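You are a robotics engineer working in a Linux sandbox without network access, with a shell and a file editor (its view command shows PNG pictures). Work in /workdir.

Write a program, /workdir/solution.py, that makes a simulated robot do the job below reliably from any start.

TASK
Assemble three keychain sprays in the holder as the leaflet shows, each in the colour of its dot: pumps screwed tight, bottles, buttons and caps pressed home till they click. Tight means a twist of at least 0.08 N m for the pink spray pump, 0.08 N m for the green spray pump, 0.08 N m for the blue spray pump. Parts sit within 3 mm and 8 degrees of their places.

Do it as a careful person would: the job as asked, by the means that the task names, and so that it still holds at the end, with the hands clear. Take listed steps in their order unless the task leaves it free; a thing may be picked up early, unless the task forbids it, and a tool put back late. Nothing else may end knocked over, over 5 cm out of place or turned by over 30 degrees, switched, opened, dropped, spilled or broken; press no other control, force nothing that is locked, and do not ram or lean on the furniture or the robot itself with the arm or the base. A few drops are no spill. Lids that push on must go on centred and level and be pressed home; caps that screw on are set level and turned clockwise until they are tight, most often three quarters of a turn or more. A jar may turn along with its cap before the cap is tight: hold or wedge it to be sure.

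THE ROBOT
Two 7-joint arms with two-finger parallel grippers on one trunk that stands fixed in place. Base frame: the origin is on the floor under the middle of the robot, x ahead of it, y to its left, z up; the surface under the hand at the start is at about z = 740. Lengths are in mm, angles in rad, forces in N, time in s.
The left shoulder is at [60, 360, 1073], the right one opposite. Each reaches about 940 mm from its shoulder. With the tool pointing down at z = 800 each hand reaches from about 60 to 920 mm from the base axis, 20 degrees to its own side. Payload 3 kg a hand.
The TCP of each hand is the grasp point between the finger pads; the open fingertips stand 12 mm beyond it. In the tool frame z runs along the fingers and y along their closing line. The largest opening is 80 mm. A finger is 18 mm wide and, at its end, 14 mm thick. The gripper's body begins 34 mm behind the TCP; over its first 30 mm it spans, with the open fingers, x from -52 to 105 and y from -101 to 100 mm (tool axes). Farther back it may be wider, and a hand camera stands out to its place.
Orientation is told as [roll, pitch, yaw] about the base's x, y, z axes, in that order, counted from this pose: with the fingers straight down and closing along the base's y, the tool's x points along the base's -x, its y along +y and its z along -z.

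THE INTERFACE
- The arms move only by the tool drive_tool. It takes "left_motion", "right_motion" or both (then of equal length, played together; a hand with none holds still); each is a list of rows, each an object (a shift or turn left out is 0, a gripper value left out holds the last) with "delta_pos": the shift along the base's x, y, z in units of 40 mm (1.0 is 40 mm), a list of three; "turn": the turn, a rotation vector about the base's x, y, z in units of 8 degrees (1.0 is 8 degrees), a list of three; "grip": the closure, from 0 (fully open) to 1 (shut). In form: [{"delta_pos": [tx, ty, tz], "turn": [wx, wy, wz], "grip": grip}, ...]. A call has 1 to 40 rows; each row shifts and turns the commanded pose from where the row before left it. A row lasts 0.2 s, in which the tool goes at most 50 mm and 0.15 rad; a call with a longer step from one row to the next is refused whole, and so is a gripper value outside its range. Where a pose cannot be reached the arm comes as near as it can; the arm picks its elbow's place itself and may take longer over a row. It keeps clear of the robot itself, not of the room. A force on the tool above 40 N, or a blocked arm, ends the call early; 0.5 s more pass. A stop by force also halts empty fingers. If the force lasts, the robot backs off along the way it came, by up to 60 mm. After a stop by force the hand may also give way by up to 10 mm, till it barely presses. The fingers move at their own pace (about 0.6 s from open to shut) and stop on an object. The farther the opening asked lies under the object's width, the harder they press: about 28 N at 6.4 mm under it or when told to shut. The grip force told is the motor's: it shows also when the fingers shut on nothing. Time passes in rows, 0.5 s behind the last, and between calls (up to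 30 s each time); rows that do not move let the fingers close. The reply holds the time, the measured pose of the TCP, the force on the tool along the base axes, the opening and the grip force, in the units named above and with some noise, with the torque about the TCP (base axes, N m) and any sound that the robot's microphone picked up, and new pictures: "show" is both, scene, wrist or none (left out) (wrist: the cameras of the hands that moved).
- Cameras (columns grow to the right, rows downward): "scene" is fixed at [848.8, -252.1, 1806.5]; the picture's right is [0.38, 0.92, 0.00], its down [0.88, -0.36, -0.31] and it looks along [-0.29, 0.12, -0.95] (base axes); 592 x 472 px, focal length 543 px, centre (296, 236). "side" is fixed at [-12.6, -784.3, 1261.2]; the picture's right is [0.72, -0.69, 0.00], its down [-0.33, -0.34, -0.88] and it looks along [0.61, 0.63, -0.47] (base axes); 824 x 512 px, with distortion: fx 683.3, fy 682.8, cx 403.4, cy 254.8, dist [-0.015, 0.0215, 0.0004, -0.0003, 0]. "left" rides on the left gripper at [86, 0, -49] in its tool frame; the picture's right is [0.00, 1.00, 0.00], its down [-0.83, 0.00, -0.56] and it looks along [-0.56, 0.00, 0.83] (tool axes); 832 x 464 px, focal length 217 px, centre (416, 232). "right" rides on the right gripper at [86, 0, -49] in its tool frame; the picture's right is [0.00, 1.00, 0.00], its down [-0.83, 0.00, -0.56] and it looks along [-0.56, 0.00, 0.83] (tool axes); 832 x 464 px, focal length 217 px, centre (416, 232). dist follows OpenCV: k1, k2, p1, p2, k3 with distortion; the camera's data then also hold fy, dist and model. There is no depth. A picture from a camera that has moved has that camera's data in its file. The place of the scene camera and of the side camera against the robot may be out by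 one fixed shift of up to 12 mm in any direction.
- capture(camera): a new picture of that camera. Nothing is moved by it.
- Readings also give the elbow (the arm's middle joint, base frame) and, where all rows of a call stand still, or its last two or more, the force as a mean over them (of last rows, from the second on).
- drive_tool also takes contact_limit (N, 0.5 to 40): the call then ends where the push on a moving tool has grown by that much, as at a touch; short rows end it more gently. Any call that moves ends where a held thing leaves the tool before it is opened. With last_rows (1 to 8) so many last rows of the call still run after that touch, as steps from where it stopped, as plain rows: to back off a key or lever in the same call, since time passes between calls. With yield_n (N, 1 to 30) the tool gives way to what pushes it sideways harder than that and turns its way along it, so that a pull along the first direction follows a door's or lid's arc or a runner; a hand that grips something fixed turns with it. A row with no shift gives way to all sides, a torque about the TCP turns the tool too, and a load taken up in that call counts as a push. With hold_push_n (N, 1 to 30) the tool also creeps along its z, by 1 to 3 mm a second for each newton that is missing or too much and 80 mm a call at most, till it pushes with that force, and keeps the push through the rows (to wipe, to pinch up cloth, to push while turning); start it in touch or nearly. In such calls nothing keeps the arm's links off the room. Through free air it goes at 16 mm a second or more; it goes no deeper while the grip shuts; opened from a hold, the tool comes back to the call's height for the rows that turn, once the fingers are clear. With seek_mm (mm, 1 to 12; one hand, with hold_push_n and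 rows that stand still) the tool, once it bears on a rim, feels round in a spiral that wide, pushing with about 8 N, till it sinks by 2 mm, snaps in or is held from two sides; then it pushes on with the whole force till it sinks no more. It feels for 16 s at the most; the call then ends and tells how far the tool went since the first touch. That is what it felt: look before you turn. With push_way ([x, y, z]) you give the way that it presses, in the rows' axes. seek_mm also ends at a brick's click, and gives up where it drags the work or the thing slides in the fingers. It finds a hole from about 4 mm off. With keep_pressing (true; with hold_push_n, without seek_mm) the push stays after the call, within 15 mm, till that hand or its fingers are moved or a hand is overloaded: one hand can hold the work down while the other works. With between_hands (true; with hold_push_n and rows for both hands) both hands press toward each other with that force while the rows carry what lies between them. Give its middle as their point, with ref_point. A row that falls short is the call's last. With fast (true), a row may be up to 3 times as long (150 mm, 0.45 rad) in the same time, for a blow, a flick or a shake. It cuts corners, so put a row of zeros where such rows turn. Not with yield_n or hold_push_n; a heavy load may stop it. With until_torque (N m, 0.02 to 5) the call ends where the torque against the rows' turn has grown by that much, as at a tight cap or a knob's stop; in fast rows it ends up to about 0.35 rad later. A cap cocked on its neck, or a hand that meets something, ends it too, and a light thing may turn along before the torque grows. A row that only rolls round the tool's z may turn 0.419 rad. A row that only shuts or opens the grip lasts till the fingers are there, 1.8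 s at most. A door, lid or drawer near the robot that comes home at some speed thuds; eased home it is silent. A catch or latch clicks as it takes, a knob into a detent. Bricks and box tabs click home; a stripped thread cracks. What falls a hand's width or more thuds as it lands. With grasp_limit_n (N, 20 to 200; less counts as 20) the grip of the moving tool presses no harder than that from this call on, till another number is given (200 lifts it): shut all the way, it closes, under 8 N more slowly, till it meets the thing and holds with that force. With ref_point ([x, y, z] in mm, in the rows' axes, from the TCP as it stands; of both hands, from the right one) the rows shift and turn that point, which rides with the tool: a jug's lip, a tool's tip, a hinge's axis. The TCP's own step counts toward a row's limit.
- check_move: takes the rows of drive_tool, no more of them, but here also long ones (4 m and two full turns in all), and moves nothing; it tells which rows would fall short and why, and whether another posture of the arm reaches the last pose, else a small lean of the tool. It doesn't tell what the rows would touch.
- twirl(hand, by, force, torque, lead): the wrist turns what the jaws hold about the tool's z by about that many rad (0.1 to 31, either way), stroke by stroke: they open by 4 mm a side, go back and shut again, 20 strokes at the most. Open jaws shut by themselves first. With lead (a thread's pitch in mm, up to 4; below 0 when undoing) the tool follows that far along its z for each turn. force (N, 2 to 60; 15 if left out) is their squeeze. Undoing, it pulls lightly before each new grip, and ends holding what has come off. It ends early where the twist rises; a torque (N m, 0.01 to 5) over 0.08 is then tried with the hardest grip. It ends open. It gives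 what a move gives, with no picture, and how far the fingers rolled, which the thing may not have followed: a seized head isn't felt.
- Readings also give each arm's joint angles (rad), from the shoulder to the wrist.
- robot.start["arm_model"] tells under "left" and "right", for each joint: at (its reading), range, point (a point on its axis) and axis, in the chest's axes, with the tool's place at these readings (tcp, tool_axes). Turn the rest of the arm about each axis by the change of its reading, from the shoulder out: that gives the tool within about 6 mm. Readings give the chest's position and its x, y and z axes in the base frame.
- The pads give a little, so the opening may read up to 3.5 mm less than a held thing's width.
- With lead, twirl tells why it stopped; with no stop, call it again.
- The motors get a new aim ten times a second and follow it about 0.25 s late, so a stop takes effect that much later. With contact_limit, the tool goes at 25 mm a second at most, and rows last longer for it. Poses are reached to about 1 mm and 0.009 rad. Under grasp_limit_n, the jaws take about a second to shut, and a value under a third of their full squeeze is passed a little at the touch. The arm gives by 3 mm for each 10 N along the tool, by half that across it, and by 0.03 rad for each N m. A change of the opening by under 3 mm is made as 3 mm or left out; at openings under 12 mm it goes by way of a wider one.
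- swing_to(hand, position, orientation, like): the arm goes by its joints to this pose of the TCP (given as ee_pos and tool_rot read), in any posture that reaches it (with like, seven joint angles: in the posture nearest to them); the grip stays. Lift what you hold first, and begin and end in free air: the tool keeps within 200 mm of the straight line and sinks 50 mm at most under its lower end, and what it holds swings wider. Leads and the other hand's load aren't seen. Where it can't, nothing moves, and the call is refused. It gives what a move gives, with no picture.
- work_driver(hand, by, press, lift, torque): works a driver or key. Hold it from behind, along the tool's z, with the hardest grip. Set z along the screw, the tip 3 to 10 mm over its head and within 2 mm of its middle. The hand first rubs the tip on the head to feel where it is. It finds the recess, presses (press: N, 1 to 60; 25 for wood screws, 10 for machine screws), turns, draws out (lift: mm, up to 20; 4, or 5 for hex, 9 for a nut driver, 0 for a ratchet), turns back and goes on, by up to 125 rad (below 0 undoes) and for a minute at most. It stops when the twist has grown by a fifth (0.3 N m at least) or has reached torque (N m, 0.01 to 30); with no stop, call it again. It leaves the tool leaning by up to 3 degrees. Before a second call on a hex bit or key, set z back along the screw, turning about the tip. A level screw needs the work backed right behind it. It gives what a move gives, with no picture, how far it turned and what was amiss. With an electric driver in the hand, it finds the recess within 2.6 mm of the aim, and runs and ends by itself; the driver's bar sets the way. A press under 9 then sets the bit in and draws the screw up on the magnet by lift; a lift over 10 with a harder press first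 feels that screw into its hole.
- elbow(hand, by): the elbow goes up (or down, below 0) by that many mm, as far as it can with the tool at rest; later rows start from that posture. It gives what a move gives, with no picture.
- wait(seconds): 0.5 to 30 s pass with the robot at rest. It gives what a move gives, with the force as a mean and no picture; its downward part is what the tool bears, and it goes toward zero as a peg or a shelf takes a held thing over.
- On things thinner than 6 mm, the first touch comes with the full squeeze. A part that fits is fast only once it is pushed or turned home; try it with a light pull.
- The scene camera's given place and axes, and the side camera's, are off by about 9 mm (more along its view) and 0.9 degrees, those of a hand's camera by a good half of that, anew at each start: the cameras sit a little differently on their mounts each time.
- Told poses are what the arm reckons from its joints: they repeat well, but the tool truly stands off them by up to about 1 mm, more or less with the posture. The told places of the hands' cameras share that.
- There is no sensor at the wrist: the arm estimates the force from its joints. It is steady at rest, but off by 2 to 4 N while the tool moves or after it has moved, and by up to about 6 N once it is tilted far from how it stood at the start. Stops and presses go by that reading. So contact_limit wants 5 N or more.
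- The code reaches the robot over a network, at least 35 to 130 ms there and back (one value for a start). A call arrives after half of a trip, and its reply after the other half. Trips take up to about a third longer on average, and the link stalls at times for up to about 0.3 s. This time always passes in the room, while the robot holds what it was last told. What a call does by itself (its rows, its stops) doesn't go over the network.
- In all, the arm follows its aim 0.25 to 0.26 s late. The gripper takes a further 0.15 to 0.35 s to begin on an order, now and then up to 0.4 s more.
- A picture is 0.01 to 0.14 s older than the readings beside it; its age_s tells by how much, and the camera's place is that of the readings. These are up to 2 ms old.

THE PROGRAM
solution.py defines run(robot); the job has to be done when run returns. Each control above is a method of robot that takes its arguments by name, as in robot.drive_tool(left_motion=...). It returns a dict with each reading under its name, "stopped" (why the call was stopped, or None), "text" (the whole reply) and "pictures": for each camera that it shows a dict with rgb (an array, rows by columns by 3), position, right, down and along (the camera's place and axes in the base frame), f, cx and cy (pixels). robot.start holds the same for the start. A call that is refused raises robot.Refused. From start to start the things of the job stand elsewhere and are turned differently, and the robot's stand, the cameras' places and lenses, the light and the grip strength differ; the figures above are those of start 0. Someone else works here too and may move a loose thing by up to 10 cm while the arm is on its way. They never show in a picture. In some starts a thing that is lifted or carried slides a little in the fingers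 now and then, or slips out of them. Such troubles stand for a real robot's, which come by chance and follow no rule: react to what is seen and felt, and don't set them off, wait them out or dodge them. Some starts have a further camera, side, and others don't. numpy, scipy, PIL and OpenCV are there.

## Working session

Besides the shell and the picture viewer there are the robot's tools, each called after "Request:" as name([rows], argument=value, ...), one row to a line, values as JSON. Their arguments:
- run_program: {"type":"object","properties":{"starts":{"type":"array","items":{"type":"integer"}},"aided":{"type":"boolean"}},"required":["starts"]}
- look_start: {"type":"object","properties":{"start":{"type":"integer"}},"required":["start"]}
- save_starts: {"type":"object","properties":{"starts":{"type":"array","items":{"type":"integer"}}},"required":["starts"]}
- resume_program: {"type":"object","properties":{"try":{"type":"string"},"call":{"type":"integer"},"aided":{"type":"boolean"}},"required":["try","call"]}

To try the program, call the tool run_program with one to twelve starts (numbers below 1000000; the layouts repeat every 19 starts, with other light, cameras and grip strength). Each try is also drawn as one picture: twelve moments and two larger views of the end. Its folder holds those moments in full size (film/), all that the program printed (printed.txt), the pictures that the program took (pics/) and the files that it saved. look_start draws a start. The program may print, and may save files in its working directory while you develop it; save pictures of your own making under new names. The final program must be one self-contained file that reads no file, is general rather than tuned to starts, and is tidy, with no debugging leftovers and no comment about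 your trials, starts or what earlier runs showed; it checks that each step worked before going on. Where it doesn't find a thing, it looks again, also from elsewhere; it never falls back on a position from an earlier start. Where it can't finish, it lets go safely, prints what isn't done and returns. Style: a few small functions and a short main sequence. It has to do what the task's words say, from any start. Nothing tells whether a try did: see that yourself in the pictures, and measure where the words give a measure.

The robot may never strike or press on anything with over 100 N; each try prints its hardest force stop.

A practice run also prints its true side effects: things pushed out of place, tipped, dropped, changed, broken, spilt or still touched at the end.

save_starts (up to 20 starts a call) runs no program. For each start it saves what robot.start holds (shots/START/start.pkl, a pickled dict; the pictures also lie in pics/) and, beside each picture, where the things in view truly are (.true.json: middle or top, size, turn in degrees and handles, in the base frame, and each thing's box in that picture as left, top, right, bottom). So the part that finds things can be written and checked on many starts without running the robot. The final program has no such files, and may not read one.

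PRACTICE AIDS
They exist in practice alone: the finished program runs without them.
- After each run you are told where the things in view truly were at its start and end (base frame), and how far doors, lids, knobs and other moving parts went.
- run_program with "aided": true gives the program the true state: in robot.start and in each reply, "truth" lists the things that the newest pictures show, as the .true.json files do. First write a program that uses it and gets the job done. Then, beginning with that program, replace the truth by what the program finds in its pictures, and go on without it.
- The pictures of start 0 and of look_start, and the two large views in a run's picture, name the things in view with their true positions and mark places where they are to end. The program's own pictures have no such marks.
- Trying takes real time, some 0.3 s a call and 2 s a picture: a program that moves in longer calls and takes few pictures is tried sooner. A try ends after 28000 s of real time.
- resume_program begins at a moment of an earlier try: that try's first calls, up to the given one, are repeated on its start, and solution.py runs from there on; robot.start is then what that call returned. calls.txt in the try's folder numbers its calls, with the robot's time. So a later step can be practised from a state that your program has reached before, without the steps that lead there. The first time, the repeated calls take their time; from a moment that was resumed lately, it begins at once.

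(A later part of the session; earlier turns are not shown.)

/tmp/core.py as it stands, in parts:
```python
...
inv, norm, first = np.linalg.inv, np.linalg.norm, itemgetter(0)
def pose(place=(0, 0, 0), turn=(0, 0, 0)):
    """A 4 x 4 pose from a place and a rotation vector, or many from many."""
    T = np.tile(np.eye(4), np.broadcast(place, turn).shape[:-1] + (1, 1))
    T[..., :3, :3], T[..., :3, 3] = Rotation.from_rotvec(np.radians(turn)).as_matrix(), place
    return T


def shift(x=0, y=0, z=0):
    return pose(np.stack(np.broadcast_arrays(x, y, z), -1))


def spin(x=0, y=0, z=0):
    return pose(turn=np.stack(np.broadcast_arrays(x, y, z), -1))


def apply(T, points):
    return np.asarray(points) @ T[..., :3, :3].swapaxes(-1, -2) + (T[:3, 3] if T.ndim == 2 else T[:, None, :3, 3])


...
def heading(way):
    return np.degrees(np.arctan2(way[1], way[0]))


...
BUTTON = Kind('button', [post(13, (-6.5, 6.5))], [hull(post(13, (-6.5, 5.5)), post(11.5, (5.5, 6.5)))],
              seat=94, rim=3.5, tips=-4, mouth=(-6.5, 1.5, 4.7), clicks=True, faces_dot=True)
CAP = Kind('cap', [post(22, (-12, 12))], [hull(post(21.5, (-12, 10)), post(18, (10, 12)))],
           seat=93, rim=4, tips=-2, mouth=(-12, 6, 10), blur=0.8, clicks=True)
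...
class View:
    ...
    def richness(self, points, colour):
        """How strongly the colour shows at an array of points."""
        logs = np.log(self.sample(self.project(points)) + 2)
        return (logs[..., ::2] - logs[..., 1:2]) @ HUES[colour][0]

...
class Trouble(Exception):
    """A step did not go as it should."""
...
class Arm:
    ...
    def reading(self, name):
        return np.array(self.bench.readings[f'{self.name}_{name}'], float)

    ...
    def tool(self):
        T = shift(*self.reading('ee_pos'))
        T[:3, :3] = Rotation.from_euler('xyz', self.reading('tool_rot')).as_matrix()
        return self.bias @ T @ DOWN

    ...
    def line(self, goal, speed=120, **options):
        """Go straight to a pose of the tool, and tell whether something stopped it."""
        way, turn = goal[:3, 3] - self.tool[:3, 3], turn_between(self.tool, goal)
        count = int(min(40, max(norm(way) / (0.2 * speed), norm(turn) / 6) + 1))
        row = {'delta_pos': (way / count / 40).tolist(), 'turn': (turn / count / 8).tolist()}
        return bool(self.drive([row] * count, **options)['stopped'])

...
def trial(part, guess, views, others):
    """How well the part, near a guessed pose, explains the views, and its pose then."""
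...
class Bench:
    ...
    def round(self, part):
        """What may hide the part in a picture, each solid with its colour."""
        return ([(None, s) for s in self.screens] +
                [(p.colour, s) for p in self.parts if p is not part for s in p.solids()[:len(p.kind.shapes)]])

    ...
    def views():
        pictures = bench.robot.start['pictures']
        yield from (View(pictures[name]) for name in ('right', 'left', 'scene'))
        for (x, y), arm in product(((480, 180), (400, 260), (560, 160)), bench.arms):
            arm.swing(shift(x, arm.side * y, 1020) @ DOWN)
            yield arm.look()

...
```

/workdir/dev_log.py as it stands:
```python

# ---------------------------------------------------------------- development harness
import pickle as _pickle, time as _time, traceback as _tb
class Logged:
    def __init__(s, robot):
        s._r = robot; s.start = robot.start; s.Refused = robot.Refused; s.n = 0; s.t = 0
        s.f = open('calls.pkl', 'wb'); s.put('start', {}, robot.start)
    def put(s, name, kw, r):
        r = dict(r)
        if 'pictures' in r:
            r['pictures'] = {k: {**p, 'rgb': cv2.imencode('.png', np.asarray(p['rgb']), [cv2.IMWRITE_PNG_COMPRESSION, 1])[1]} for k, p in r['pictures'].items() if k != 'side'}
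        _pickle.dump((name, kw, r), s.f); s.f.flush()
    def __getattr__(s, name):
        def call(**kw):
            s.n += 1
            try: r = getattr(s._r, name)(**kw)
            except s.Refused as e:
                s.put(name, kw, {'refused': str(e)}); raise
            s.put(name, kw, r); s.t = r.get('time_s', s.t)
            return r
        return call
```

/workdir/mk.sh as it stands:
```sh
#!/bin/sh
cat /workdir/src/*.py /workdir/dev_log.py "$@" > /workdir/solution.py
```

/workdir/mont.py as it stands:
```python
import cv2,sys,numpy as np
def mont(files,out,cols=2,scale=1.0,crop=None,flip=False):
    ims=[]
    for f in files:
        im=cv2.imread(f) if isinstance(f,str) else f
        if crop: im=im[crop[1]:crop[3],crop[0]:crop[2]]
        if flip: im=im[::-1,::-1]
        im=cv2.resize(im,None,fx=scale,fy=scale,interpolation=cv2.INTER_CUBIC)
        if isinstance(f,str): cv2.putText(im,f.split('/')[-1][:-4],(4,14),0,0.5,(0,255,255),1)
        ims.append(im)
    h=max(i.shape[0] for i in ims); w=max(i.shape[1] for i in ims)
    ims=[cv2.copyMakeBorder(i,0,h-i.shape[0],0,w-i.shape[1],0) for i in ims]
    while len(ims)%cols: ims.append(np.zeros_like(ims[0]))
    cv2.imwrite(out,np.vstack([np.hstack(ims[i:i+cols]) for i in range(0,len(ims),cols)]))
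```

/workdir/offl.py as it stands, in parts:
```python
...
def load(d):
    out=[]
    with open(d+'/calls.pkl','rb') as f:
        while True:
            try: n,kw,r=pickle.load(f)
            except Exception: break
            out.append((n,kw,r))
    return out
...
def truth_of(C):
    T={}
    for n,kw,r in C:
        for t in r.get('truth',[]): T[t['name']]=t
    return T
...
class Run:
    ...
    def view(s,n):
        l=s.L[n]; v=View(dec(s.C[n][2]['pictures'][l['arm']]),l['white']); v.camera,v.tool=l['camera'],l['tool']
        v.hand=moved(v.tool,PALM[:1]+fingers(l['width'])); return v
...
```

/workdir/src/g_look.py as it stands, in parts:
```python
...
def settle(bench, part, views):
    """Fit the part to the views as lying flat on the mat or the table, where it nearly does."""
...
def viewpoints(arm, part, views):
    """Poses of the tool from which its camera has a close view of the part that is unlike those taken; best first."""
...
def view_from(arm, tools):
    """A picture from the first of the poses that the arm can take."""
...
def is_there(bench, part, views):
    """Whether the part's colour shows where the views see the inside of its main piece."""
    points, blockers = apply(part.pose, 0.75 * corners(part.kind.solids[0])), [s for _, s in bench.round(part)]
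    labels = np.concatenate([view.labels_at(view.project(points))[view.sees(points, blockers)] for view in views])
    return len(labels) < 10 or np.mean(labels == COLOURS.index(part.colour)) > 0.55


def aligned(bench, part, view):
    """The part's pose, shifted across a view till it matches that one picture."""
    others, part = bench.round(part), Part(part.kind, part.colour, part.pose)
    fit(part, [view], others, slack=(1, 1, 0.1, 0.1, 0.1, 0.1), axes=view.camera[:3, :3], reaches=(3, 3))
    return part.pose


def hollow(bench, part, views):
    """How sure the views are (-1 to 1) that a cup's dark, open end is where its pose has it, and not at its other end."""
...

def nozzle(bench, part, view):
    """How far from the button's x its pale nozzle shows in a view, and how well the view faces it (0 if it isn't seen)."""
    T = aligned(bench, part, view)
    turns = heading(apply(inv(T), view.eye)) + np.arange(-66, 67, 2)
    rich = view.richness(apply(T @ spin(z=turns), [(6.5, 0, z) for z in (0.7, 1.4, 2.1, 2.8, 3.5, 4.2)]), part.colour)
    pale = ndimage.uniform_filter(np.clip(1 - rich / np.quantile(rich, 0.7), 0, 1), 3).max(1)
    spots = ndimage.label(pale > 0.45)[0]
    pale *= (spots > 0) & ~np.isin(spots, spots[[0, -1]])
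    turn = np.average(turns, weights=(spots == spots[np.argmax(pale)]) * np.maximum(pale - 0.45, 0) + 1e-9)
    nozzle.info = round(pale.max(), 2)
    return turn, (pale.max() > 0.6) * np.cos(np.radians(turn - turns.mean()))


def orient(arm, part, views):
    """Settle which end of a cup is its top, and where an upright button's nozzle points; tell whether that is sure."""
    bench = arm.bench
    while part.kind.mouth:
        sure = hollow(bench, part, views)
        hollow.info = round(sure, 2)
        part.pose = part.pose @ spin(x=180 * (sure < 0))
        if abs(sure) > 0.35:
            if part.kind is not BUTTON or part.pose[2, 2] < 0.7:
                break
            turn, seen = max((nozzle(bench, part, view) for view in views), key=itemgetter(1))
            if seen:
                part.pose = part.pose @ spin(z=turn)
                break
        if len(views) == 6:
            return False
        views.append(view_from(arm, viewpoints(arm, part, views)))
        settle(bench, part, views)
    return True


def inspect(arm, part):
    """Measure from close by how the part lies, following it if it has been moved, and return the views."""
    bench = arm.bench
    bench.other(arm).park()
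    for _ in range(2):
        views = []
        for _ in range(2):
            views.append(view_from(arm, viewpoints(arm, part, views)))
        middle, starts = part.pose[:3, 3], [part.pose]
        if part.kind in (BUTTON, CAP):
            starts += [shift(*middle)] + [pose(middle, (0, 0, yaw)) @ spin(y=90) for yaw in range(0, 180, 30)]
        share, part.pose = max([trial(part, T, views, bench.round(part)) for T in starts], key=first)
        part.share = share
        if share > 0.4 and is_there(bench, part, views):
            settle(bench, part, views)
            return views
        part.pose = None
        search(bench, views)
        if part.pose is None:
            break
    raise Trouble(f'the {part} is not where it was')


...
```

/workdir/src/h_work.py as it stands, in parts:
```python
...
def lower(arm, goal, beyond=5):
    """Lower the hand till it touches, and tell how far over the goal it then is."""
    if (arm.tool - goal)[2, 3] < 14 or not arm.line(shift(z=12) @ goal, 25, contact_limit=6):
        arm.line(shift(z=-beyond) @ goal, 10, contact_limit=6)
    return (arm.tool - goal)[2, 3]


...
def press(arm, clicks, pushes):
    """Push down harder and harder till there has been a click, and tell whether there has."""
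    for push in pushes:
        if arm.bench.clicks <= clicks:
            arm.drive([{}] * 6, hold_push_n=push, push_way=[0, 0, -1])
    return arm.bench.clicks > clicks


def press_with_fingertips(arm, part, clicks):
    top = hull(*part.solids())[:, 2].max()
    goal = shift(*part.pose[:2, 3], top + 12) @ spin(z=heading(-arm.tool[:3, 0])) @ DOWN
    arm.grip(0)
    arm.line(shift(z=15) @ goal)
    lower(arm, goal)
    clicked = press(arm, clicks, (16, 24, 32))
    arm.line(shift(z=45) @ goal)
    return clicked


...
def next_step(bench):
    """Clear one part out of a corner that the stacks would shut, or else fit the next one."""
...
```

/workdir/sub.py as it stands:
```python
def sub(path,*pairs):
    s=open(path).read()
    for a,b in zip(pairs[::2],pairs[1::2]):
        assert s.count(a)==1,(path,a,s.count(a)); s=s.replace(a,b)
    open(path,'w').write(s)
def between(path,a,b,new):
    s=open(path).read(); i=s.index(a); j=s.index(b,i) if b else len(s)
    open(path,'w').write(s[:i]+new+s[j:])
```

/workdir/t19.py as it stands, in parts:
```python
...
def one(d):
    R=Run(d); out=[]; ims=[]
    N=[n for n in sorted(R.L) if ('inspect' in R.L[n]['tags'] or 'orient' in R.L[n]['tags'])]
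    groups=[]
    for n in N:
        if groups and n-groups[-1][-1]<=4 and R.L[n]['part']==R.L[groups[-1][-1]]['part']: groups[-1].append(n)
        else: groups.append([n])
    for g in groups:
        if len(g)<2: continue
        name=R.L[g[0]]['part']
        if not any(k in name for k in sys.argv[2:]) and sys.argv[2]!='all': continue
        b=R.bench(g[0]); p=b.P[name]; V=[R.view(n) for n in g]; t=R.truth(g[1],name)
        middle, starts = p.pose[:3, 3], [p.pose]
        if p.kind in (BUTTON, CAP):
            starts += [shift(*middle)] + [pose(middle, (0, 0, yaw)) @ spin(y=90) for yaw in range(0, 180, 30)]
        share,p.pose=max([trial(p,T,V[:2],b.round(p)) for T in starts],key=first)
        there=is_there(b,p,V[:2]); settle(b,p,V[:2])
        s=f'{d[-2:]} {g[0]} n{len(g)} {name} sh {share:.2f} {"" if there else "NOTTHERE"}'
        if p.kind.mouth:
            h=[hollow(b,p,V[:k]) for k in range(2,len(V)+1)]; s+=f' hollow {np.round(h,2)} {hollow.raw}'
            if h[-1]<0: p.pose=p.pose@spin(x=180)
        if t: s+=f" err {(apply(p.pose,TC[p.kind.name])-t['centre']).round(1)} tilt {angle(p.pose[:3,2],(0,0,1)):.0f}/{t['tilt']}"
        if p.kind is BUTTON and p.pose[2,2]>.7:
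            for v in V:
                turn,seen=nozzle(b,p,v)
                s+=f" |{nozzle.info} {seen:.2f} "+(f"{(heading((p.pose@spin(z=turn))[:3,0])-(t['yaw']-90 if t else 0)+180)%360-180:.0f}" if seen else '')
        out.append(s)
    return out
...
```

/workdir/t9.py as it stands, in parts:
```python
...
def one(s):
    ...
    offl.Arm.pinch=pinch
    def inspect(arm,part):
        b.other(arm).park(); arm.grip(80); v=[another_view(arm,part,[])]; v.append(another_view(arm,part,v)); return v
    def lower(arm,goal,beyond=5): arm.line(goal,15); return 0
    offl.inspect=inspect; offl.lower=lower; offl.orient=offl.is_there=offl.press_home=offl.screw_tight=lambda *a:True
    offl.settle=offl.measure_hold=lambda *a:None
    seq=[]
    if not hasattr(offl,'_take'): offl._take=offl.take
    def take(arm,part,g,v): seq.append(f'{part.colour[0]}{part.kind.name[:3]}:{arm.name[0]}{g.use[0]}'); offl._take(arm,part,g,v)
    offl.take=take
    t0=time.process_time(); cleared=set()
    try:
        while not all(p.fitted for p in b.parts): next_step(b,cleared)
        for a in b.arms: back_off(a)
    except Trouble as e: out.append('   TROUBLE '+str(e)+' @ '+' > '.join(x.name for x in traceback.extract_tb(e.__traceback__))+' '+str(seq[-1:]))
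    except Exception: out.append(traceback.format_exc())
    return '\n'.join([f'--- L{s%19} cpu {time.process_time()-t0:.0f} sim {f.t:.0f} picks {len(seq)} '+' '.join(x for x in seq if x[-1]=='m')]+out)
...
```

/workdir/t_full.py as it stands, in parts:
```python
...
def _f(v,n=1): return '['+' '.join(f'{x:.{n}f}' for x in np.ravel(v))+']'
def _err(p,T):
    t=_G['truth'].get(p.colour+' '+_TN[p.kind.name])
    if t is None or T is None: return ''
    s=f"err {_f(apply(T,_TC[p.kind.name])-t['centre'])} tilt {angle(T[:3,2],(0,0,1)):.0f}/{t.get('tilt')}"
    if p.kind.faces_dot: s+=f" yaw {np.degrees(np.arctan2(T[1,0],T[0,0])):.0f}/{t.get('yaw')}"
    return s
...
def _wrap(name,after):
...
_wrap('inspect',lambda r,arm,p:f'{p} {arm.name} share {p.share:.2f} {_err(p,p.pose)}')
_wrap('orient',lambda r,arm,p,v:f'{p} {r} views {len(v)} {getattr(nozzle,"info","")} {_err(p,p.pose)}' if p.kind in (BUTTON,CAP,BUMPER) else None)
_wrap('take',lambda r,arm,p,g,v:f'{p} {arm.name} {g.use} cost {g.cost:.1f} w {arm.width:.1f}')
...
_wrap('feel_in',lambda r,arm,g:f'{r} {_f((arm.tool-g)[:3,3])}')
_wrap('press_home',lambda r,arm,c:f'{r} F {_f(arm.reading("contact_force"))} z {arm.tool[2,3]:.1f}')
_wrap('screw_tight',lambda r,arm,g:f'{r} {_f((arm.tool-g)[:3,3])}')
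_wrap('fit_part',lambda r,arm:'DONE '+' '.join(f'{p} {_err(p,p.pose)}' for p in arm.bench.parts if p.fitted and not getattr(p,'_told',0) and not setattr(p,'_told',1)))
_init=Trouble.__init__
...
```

View /tmp/v.png

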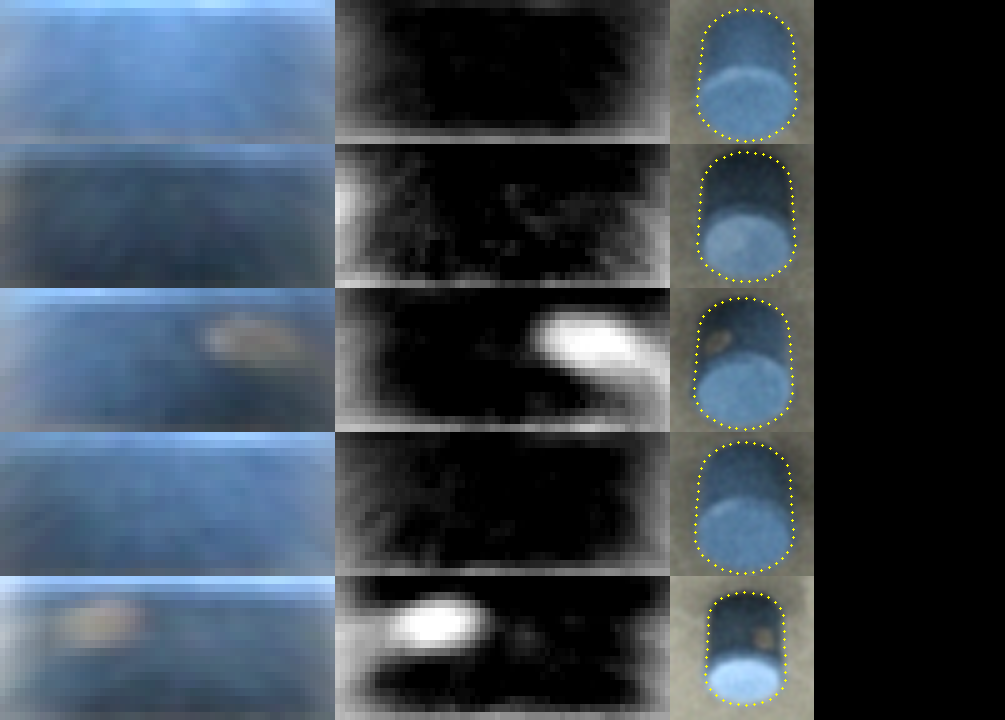

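```bash
cd /workdir; export OMP_NUM_THREADS=1 OPENBLAS_NUM_THREADS=1; python - <<'E'
from sub import *
between('src/g_look.py','def nozzle(','def inspect(','''def nozzle(bench, part, view):
    """How far from the button's x its pale nozzle shows in a view, and how well the view faces it (0 if it isn't seen)."""
    T = aligned(bench, part, view)
    turns = heading(apply(inv(T), view.eye)) + np.arange(-70, 71, 2)
    rich = view.richness(apply(T @ spin(z=turns), [(6.5, 0, z) for z in (1.2, 2, 2.8, -1.5, -2.2, -3)]), part.colour)
    plain = np.quantile(rich, 0.7)
    paler = np.clip(rich[:, 3:].mean(1), 0, plain) - np.clip(rich[:, :3].mean(1), 0, plain)
    paler = ndimage.uniform_filter1d(paler / plain, 3)
    spots = ndimage.label(paler > 0.5 * paler.max())[0]
    spot = spots == spots[np.argmax(paler)]
    turn = np.average(turns[spot], weights=np.maximum(paler[spot] - 0.5 * paler.max(), 1e-9))
    nozzle.info = round(paler.max(), 2)
    return turn, (paler.max() > 0.5 and not spot[[0, -1]].any()) * np.cos(np.radians(turn - turns.mean()))


def locate(bench, part, views):
    """Fit the part to close views, and tell whether it is there."""
    middle, starts = part.pose[:3, 3], [part.pose]
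    if part.kind in (BUTTON, CAP):
        starts += [shift(*middle)] + [pose(middle, (0, 0, yaw)) @ spin(y=90) for yaw in range(0, 180, 30)]
    share, part.pose = max([trial(part, T, views, bench.round(part)) for T in starts], key=first)
    part.share = share
    settle(bench, part, views)
    return share > 0.4 and is_there(bench, part, views)


def orient(arm, part, views):
    """Settle which end of a cup is its top, and where an upright button's nozzle points; tell whether that is sure."""
    bench = arm.bench
    while part.kind.mouth:
        sure = hollow(bench, part, views)
        part.pose = part.pose @ spin(x=180 * (sure < 0))
        if abs(sure) > 0.4:
            if part.kind is not BUTTON or part.pose[2, 2] < 0.7:
                break
            turn, seen = max((nozzle(bench, part, view) for view in views), key=itemgetter(1))
            if seen:
                part.pose = part.pose @ spin(z=turn)
                break
        if len(views) == 7:
            return False
        views.append(view_from(arm, viewpoints(arm, part, views)))
        if not locate(bench, part, views):
            raise Trouble(f'the {part} has been moved')
    return True


''')
between('src/g_look.py',"        middle, starts = part.pose[:3, 3], [part.pose]\n        if part.kind in (BUTTON, CAP):\n            starts += [shift(*middle)] + [pose(middle, (0, 0, yaw)) @ spin(y=90) for yaw in range(0, 180, 30)]\n        share, part.pose = max([trial(part, T, views, bench.round(part)) for T in starts], key=first)\n        part.share = share\n        if share",
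"        part.pose = None","        if locate(bench, part, views):\n            return views\n")
between('t19.py',"        middle, starts","        s=f'{d","        there=locate(b,p,V[:2]); share=p.share\n")
sub('t19.py',"h=[hollow(b,p,V[:k]) for k in range(2,len(V)+1)]","h=[hollow(b,p,V[:2])]\n            if abs(h[0])<.4 and len(V)>2: locate(b,p,V[:3]); h.append(hollow(b,p,V[:3]))\n            pass")
E
python t19.py 012 button | sed 's/pink //; s/green //; s/blue //; s/err \[[^]]*\]//; s/\] \[[^]]*\]/]/'; sed -n '/^def inspect/,/^def measure/p' src/g_look.py
```

```text
20 50 n2 button sh 0.75 hollow [0.71]  tilt 0/0 |0.43 0.00 |0.08 0.00
20 92 n2 button sh 0.76 hollow [0.71] |-0.0 0.00 |0.3 0.00
23 86 n2 button sh 0.74 hollow [0.72] |0.76 0.73 -177 |0.04 0.00
26 652 n2 button sh 0.70 hollow [0.67]  tilt 0/0 |0.03 0.00 |0.89 1.00 3
26 675 n3 button sh 0.64 hollow [0.61]  tilt 0/0 |0.92 0.87 -1 |0.1 0.00 |0.24 0.00
26 702 n2 button sh 0.66 hollow [0.69] |0.06 0.00 |0.72 0.83 33
26 750 n5 button sh 0.62 hollow [0.61] |0.03 0.00 |0.17 0.00 |0.9 0.88 8 |0.07 0.00 |1.0 0.89 12
26 775 n2 button sh 0.69 hollow [0.72] |0.77 0.86 9 |0.06 0.00
31 29 n2 button sh 0.73 hollow [0.71] |0.01 0.00 |0.08 0.00
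31 602 n5 button sh 0.72 hollow [-0.75]  tilt 180/180
31 627 n5 button sh 0.73 hollow [-0.75]  tilt 180/180
31 653 n5 button sh 0.70 hollow [-0.75]  tilt 180/180
31 678 n7 button sh 0.00 NOTTHERE hollow [0.69]  tilt 0/90 |0.28 0.00 |0.32 0.00 |0.38 0.00 |0.28 0.00 |0.64 0.94 147 |0.51 1.00 -70 |0.57 0.98 166
31 707 n5 button sh 0.71 hollow [0.47]  tilt 90/90
31 759 n5 button sh 0.67 hollow [0. 0.52]  tilt 90/90
31 784 n2 button sh 0.75 hollow [0.5]  tilt 90/90
31 817 n5 button sh 0.62 hollow [0.73]  tilt 0/0 |0.03 0.00 |0.6 0.76 -2 |0.46 0.00 |0.03 0.00 |0.84 0.99 4
31 842 n2 button sh 0.65 hollow [0.75]  tilt 0/0 |0.85 0.97 3 |0.01 0.00
31 908 n3 button sh 0.61 hollow [0.7]  tilt 0/0 |0.9 0.99 -0 |0.08 0.00 |0.06 0.00
31 931 n2 button sh 0.71 hollow [0.72]  tilt 0/0 |0.57 0.98 4 |0.01 0.00
31 966 n5 button sh 0.55 hollow [-0.21 -0.81]  tilt 180/180
31 991 n2 button sh 0.64 hollow [-0.74]  tilt 180/180
31 1040 n4 button sh 0.61 hollow [-0.75]  tilt 180/180
31 1092 n3 button sh 0.59 hollow [-0.75]  tilt 180/180
31 1142 n3 button sh 0.58 hollow [-0.75]  tilt 180/180
35 78 n2 button sh 0.63 hollow [0.]  tilt 90/92
def inspect(arm, part):
    """Measure from close by how the part lies, following it if it has been moved, and return the views."""
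    bench = arm.bench
    bench.other(arm).park()
    for _ in range(2):
        views = []
        for _ in range(2):
            views.append(view_from(arm, viewpoints(arm, part, views)))
        if locate(bench, part, views):
            return views
        part.pose = None
        search(bench, views)
        if part.pose is None:
            break
    raise Trouble(f'the {part} is not where it was')


def measure_hold(arm, views):
```

```bash
cd /workdir; export OMP_NUM_THREADS=1 OPENBLAS_NUM_THREADS=1; python - <<'E'
from sub import *
sub('src/h_work.py',"""def press_with_fingertips(arm, part, clicks):
""",'''def press_with_fingertips(arm, part, clicks):
    """Press a part that the grip could not push home, and tell whether it has clicked or is right down."""
''',"""    clicked = press(arm, clicks, (16, 24, 32))
    arm.line(shift(z=45) @ goal)
    return clicked
""","""    home = press(arm, clicks, (16, 24, 32)) or (arm.tool - goal)[2, 3] < 1
    arm.line(shift(z=45) @ goal)
    return home
""")
between('t9.py',"    def inspect(arm,part):","    seq=[]","""    def lower(arm,goal,beyond=5): arm.line(goal,15); return 0
    offl.lower=lower; offl.locate=offl.orient=offl.is_there=offl.press=offl.screw_tight=offl.sits_well=lambda *a:True
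    offl.settle=offl.measure_hold=lambda *a:0
""")
sub('t9.py',"next_step(b,cleared)","next_step(b)")
between('t_full.py',"_wrap('press_home'","_wrap('fit_part'","""_wrap('press',lambda r,arm,c,p:f'{r} F {_f(arm.reading("contact_force"))} z {arm.tool[2,3]:.1f}')
_wrap('press_with_fingertips',lambda r,arm,p,c:f'{r}')
_wrap('screw_tight',lambda r,arm,p:f'{r} z {arm.tool[2,3]-p.pose[2,3]-8:.1f}')
_wrap('sits_well',lambda r,arm,p:None if r else f'False {_err(p,p.pose)}')
""")
sub('t_full.py','{getattr(nozzle,"info","")}','{hollow.raw}')
E
time python t9.py; python - <<'E'
from offl import *
print(sorted(truth_of(load('runs/012_start26')[:30])))
E
```

```text
--- L0 cpu 33 sim 965 picks 24 gpum:lm bpum:rm gbut:rm bbut:rm gbot:lm
--- L1 cpu 33 sim 847 picks 21 bbot:lm pbut:rm bbut:rm
--- L2 cpu 27 sim 850 picks 21 pbot:rm bbot:lm gpum:rm
--- L3 cpu 27 sim 834 picks 21 pbot:lm gpum:lm bpum:rm
--- L4 cpu 35 sim 901 picks 22 pbum:lm bbum:lm bbot:lm bpum:lm
   line IK fails left pink bottle
--- L5 cpu 38 sim 779 picks 19 gpum:rm
--- L6 cpu 37 sim 848 picks 21 gbot:rm ppum:rm bcap:rm
--- L7 cpu 30 sim 836 picks 20 ppum:rm bpum:rm
--- L8 cpu 27 sim 790 picks 20 bbum:rm gpum:rm
--- L9 cpu 37 sim 864 picks 21 gbot:lm ppum:rm gpum:rm
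--- L10 cpu 38 sim 921 picks 24 gbot:lm ppum:rm gpum:rm bpum:rm bbut:rm pcap:rm
--- L11 cpu 23 sim 812 picks 20 bbot:lm pbut:lm
--- L12 cpu 25 sim 814 picks 20 gbut:rm bbut:rm
--- L13 cpu 23 sim 859 picks 21 pbot:lm bbut:rm
--- L14 cpu 26 sim 839 picks 21 bpum:rm bbut:rm gcap:rm
--- L15 cpu 31 sim 886 picks 22 pbot:lm bbot:lm ppum:rm bbut:rm
--- L16 cpu 28 sim 953 picks 23 pbot:lm bbot:lm gbut:rm gcap:rm
--- L17 cpu 28 sim 883 picks 21 pbum:lm bpum:rm gbut:rm
--- L18 cpu 19 sim 816 picks 20 gbot:lm gpum:rm
['blue bottle bumper', 'blue key ring collar', 'blue mini bottle', 'blue spray pump', 'green bottle bumper', 'green dust cap', 'green key ring collar', 'green mini bottle', 'green spray button', 'green spray pump', 'pink bottle bumper', 'pink dust cap', 'pink key ring collar', 'pink mini bottle', 'pink spray button', 'pink spray pump']
real	5m7.516s
user	9m34.834s
sys	0m18.799s
```

```bash
cd /workdir; python - <<'E'
from sub import *
sub('dev_log.py',"            s.n += 1\n","            s.n += 1\n            if s.t > 1700: raise RuntimeError('dev time limit')\n")
E
./mk.sh t_full.py; python -c "import ast;ast.parse(open('solution.py').read())"
```

```text
(no output)
```

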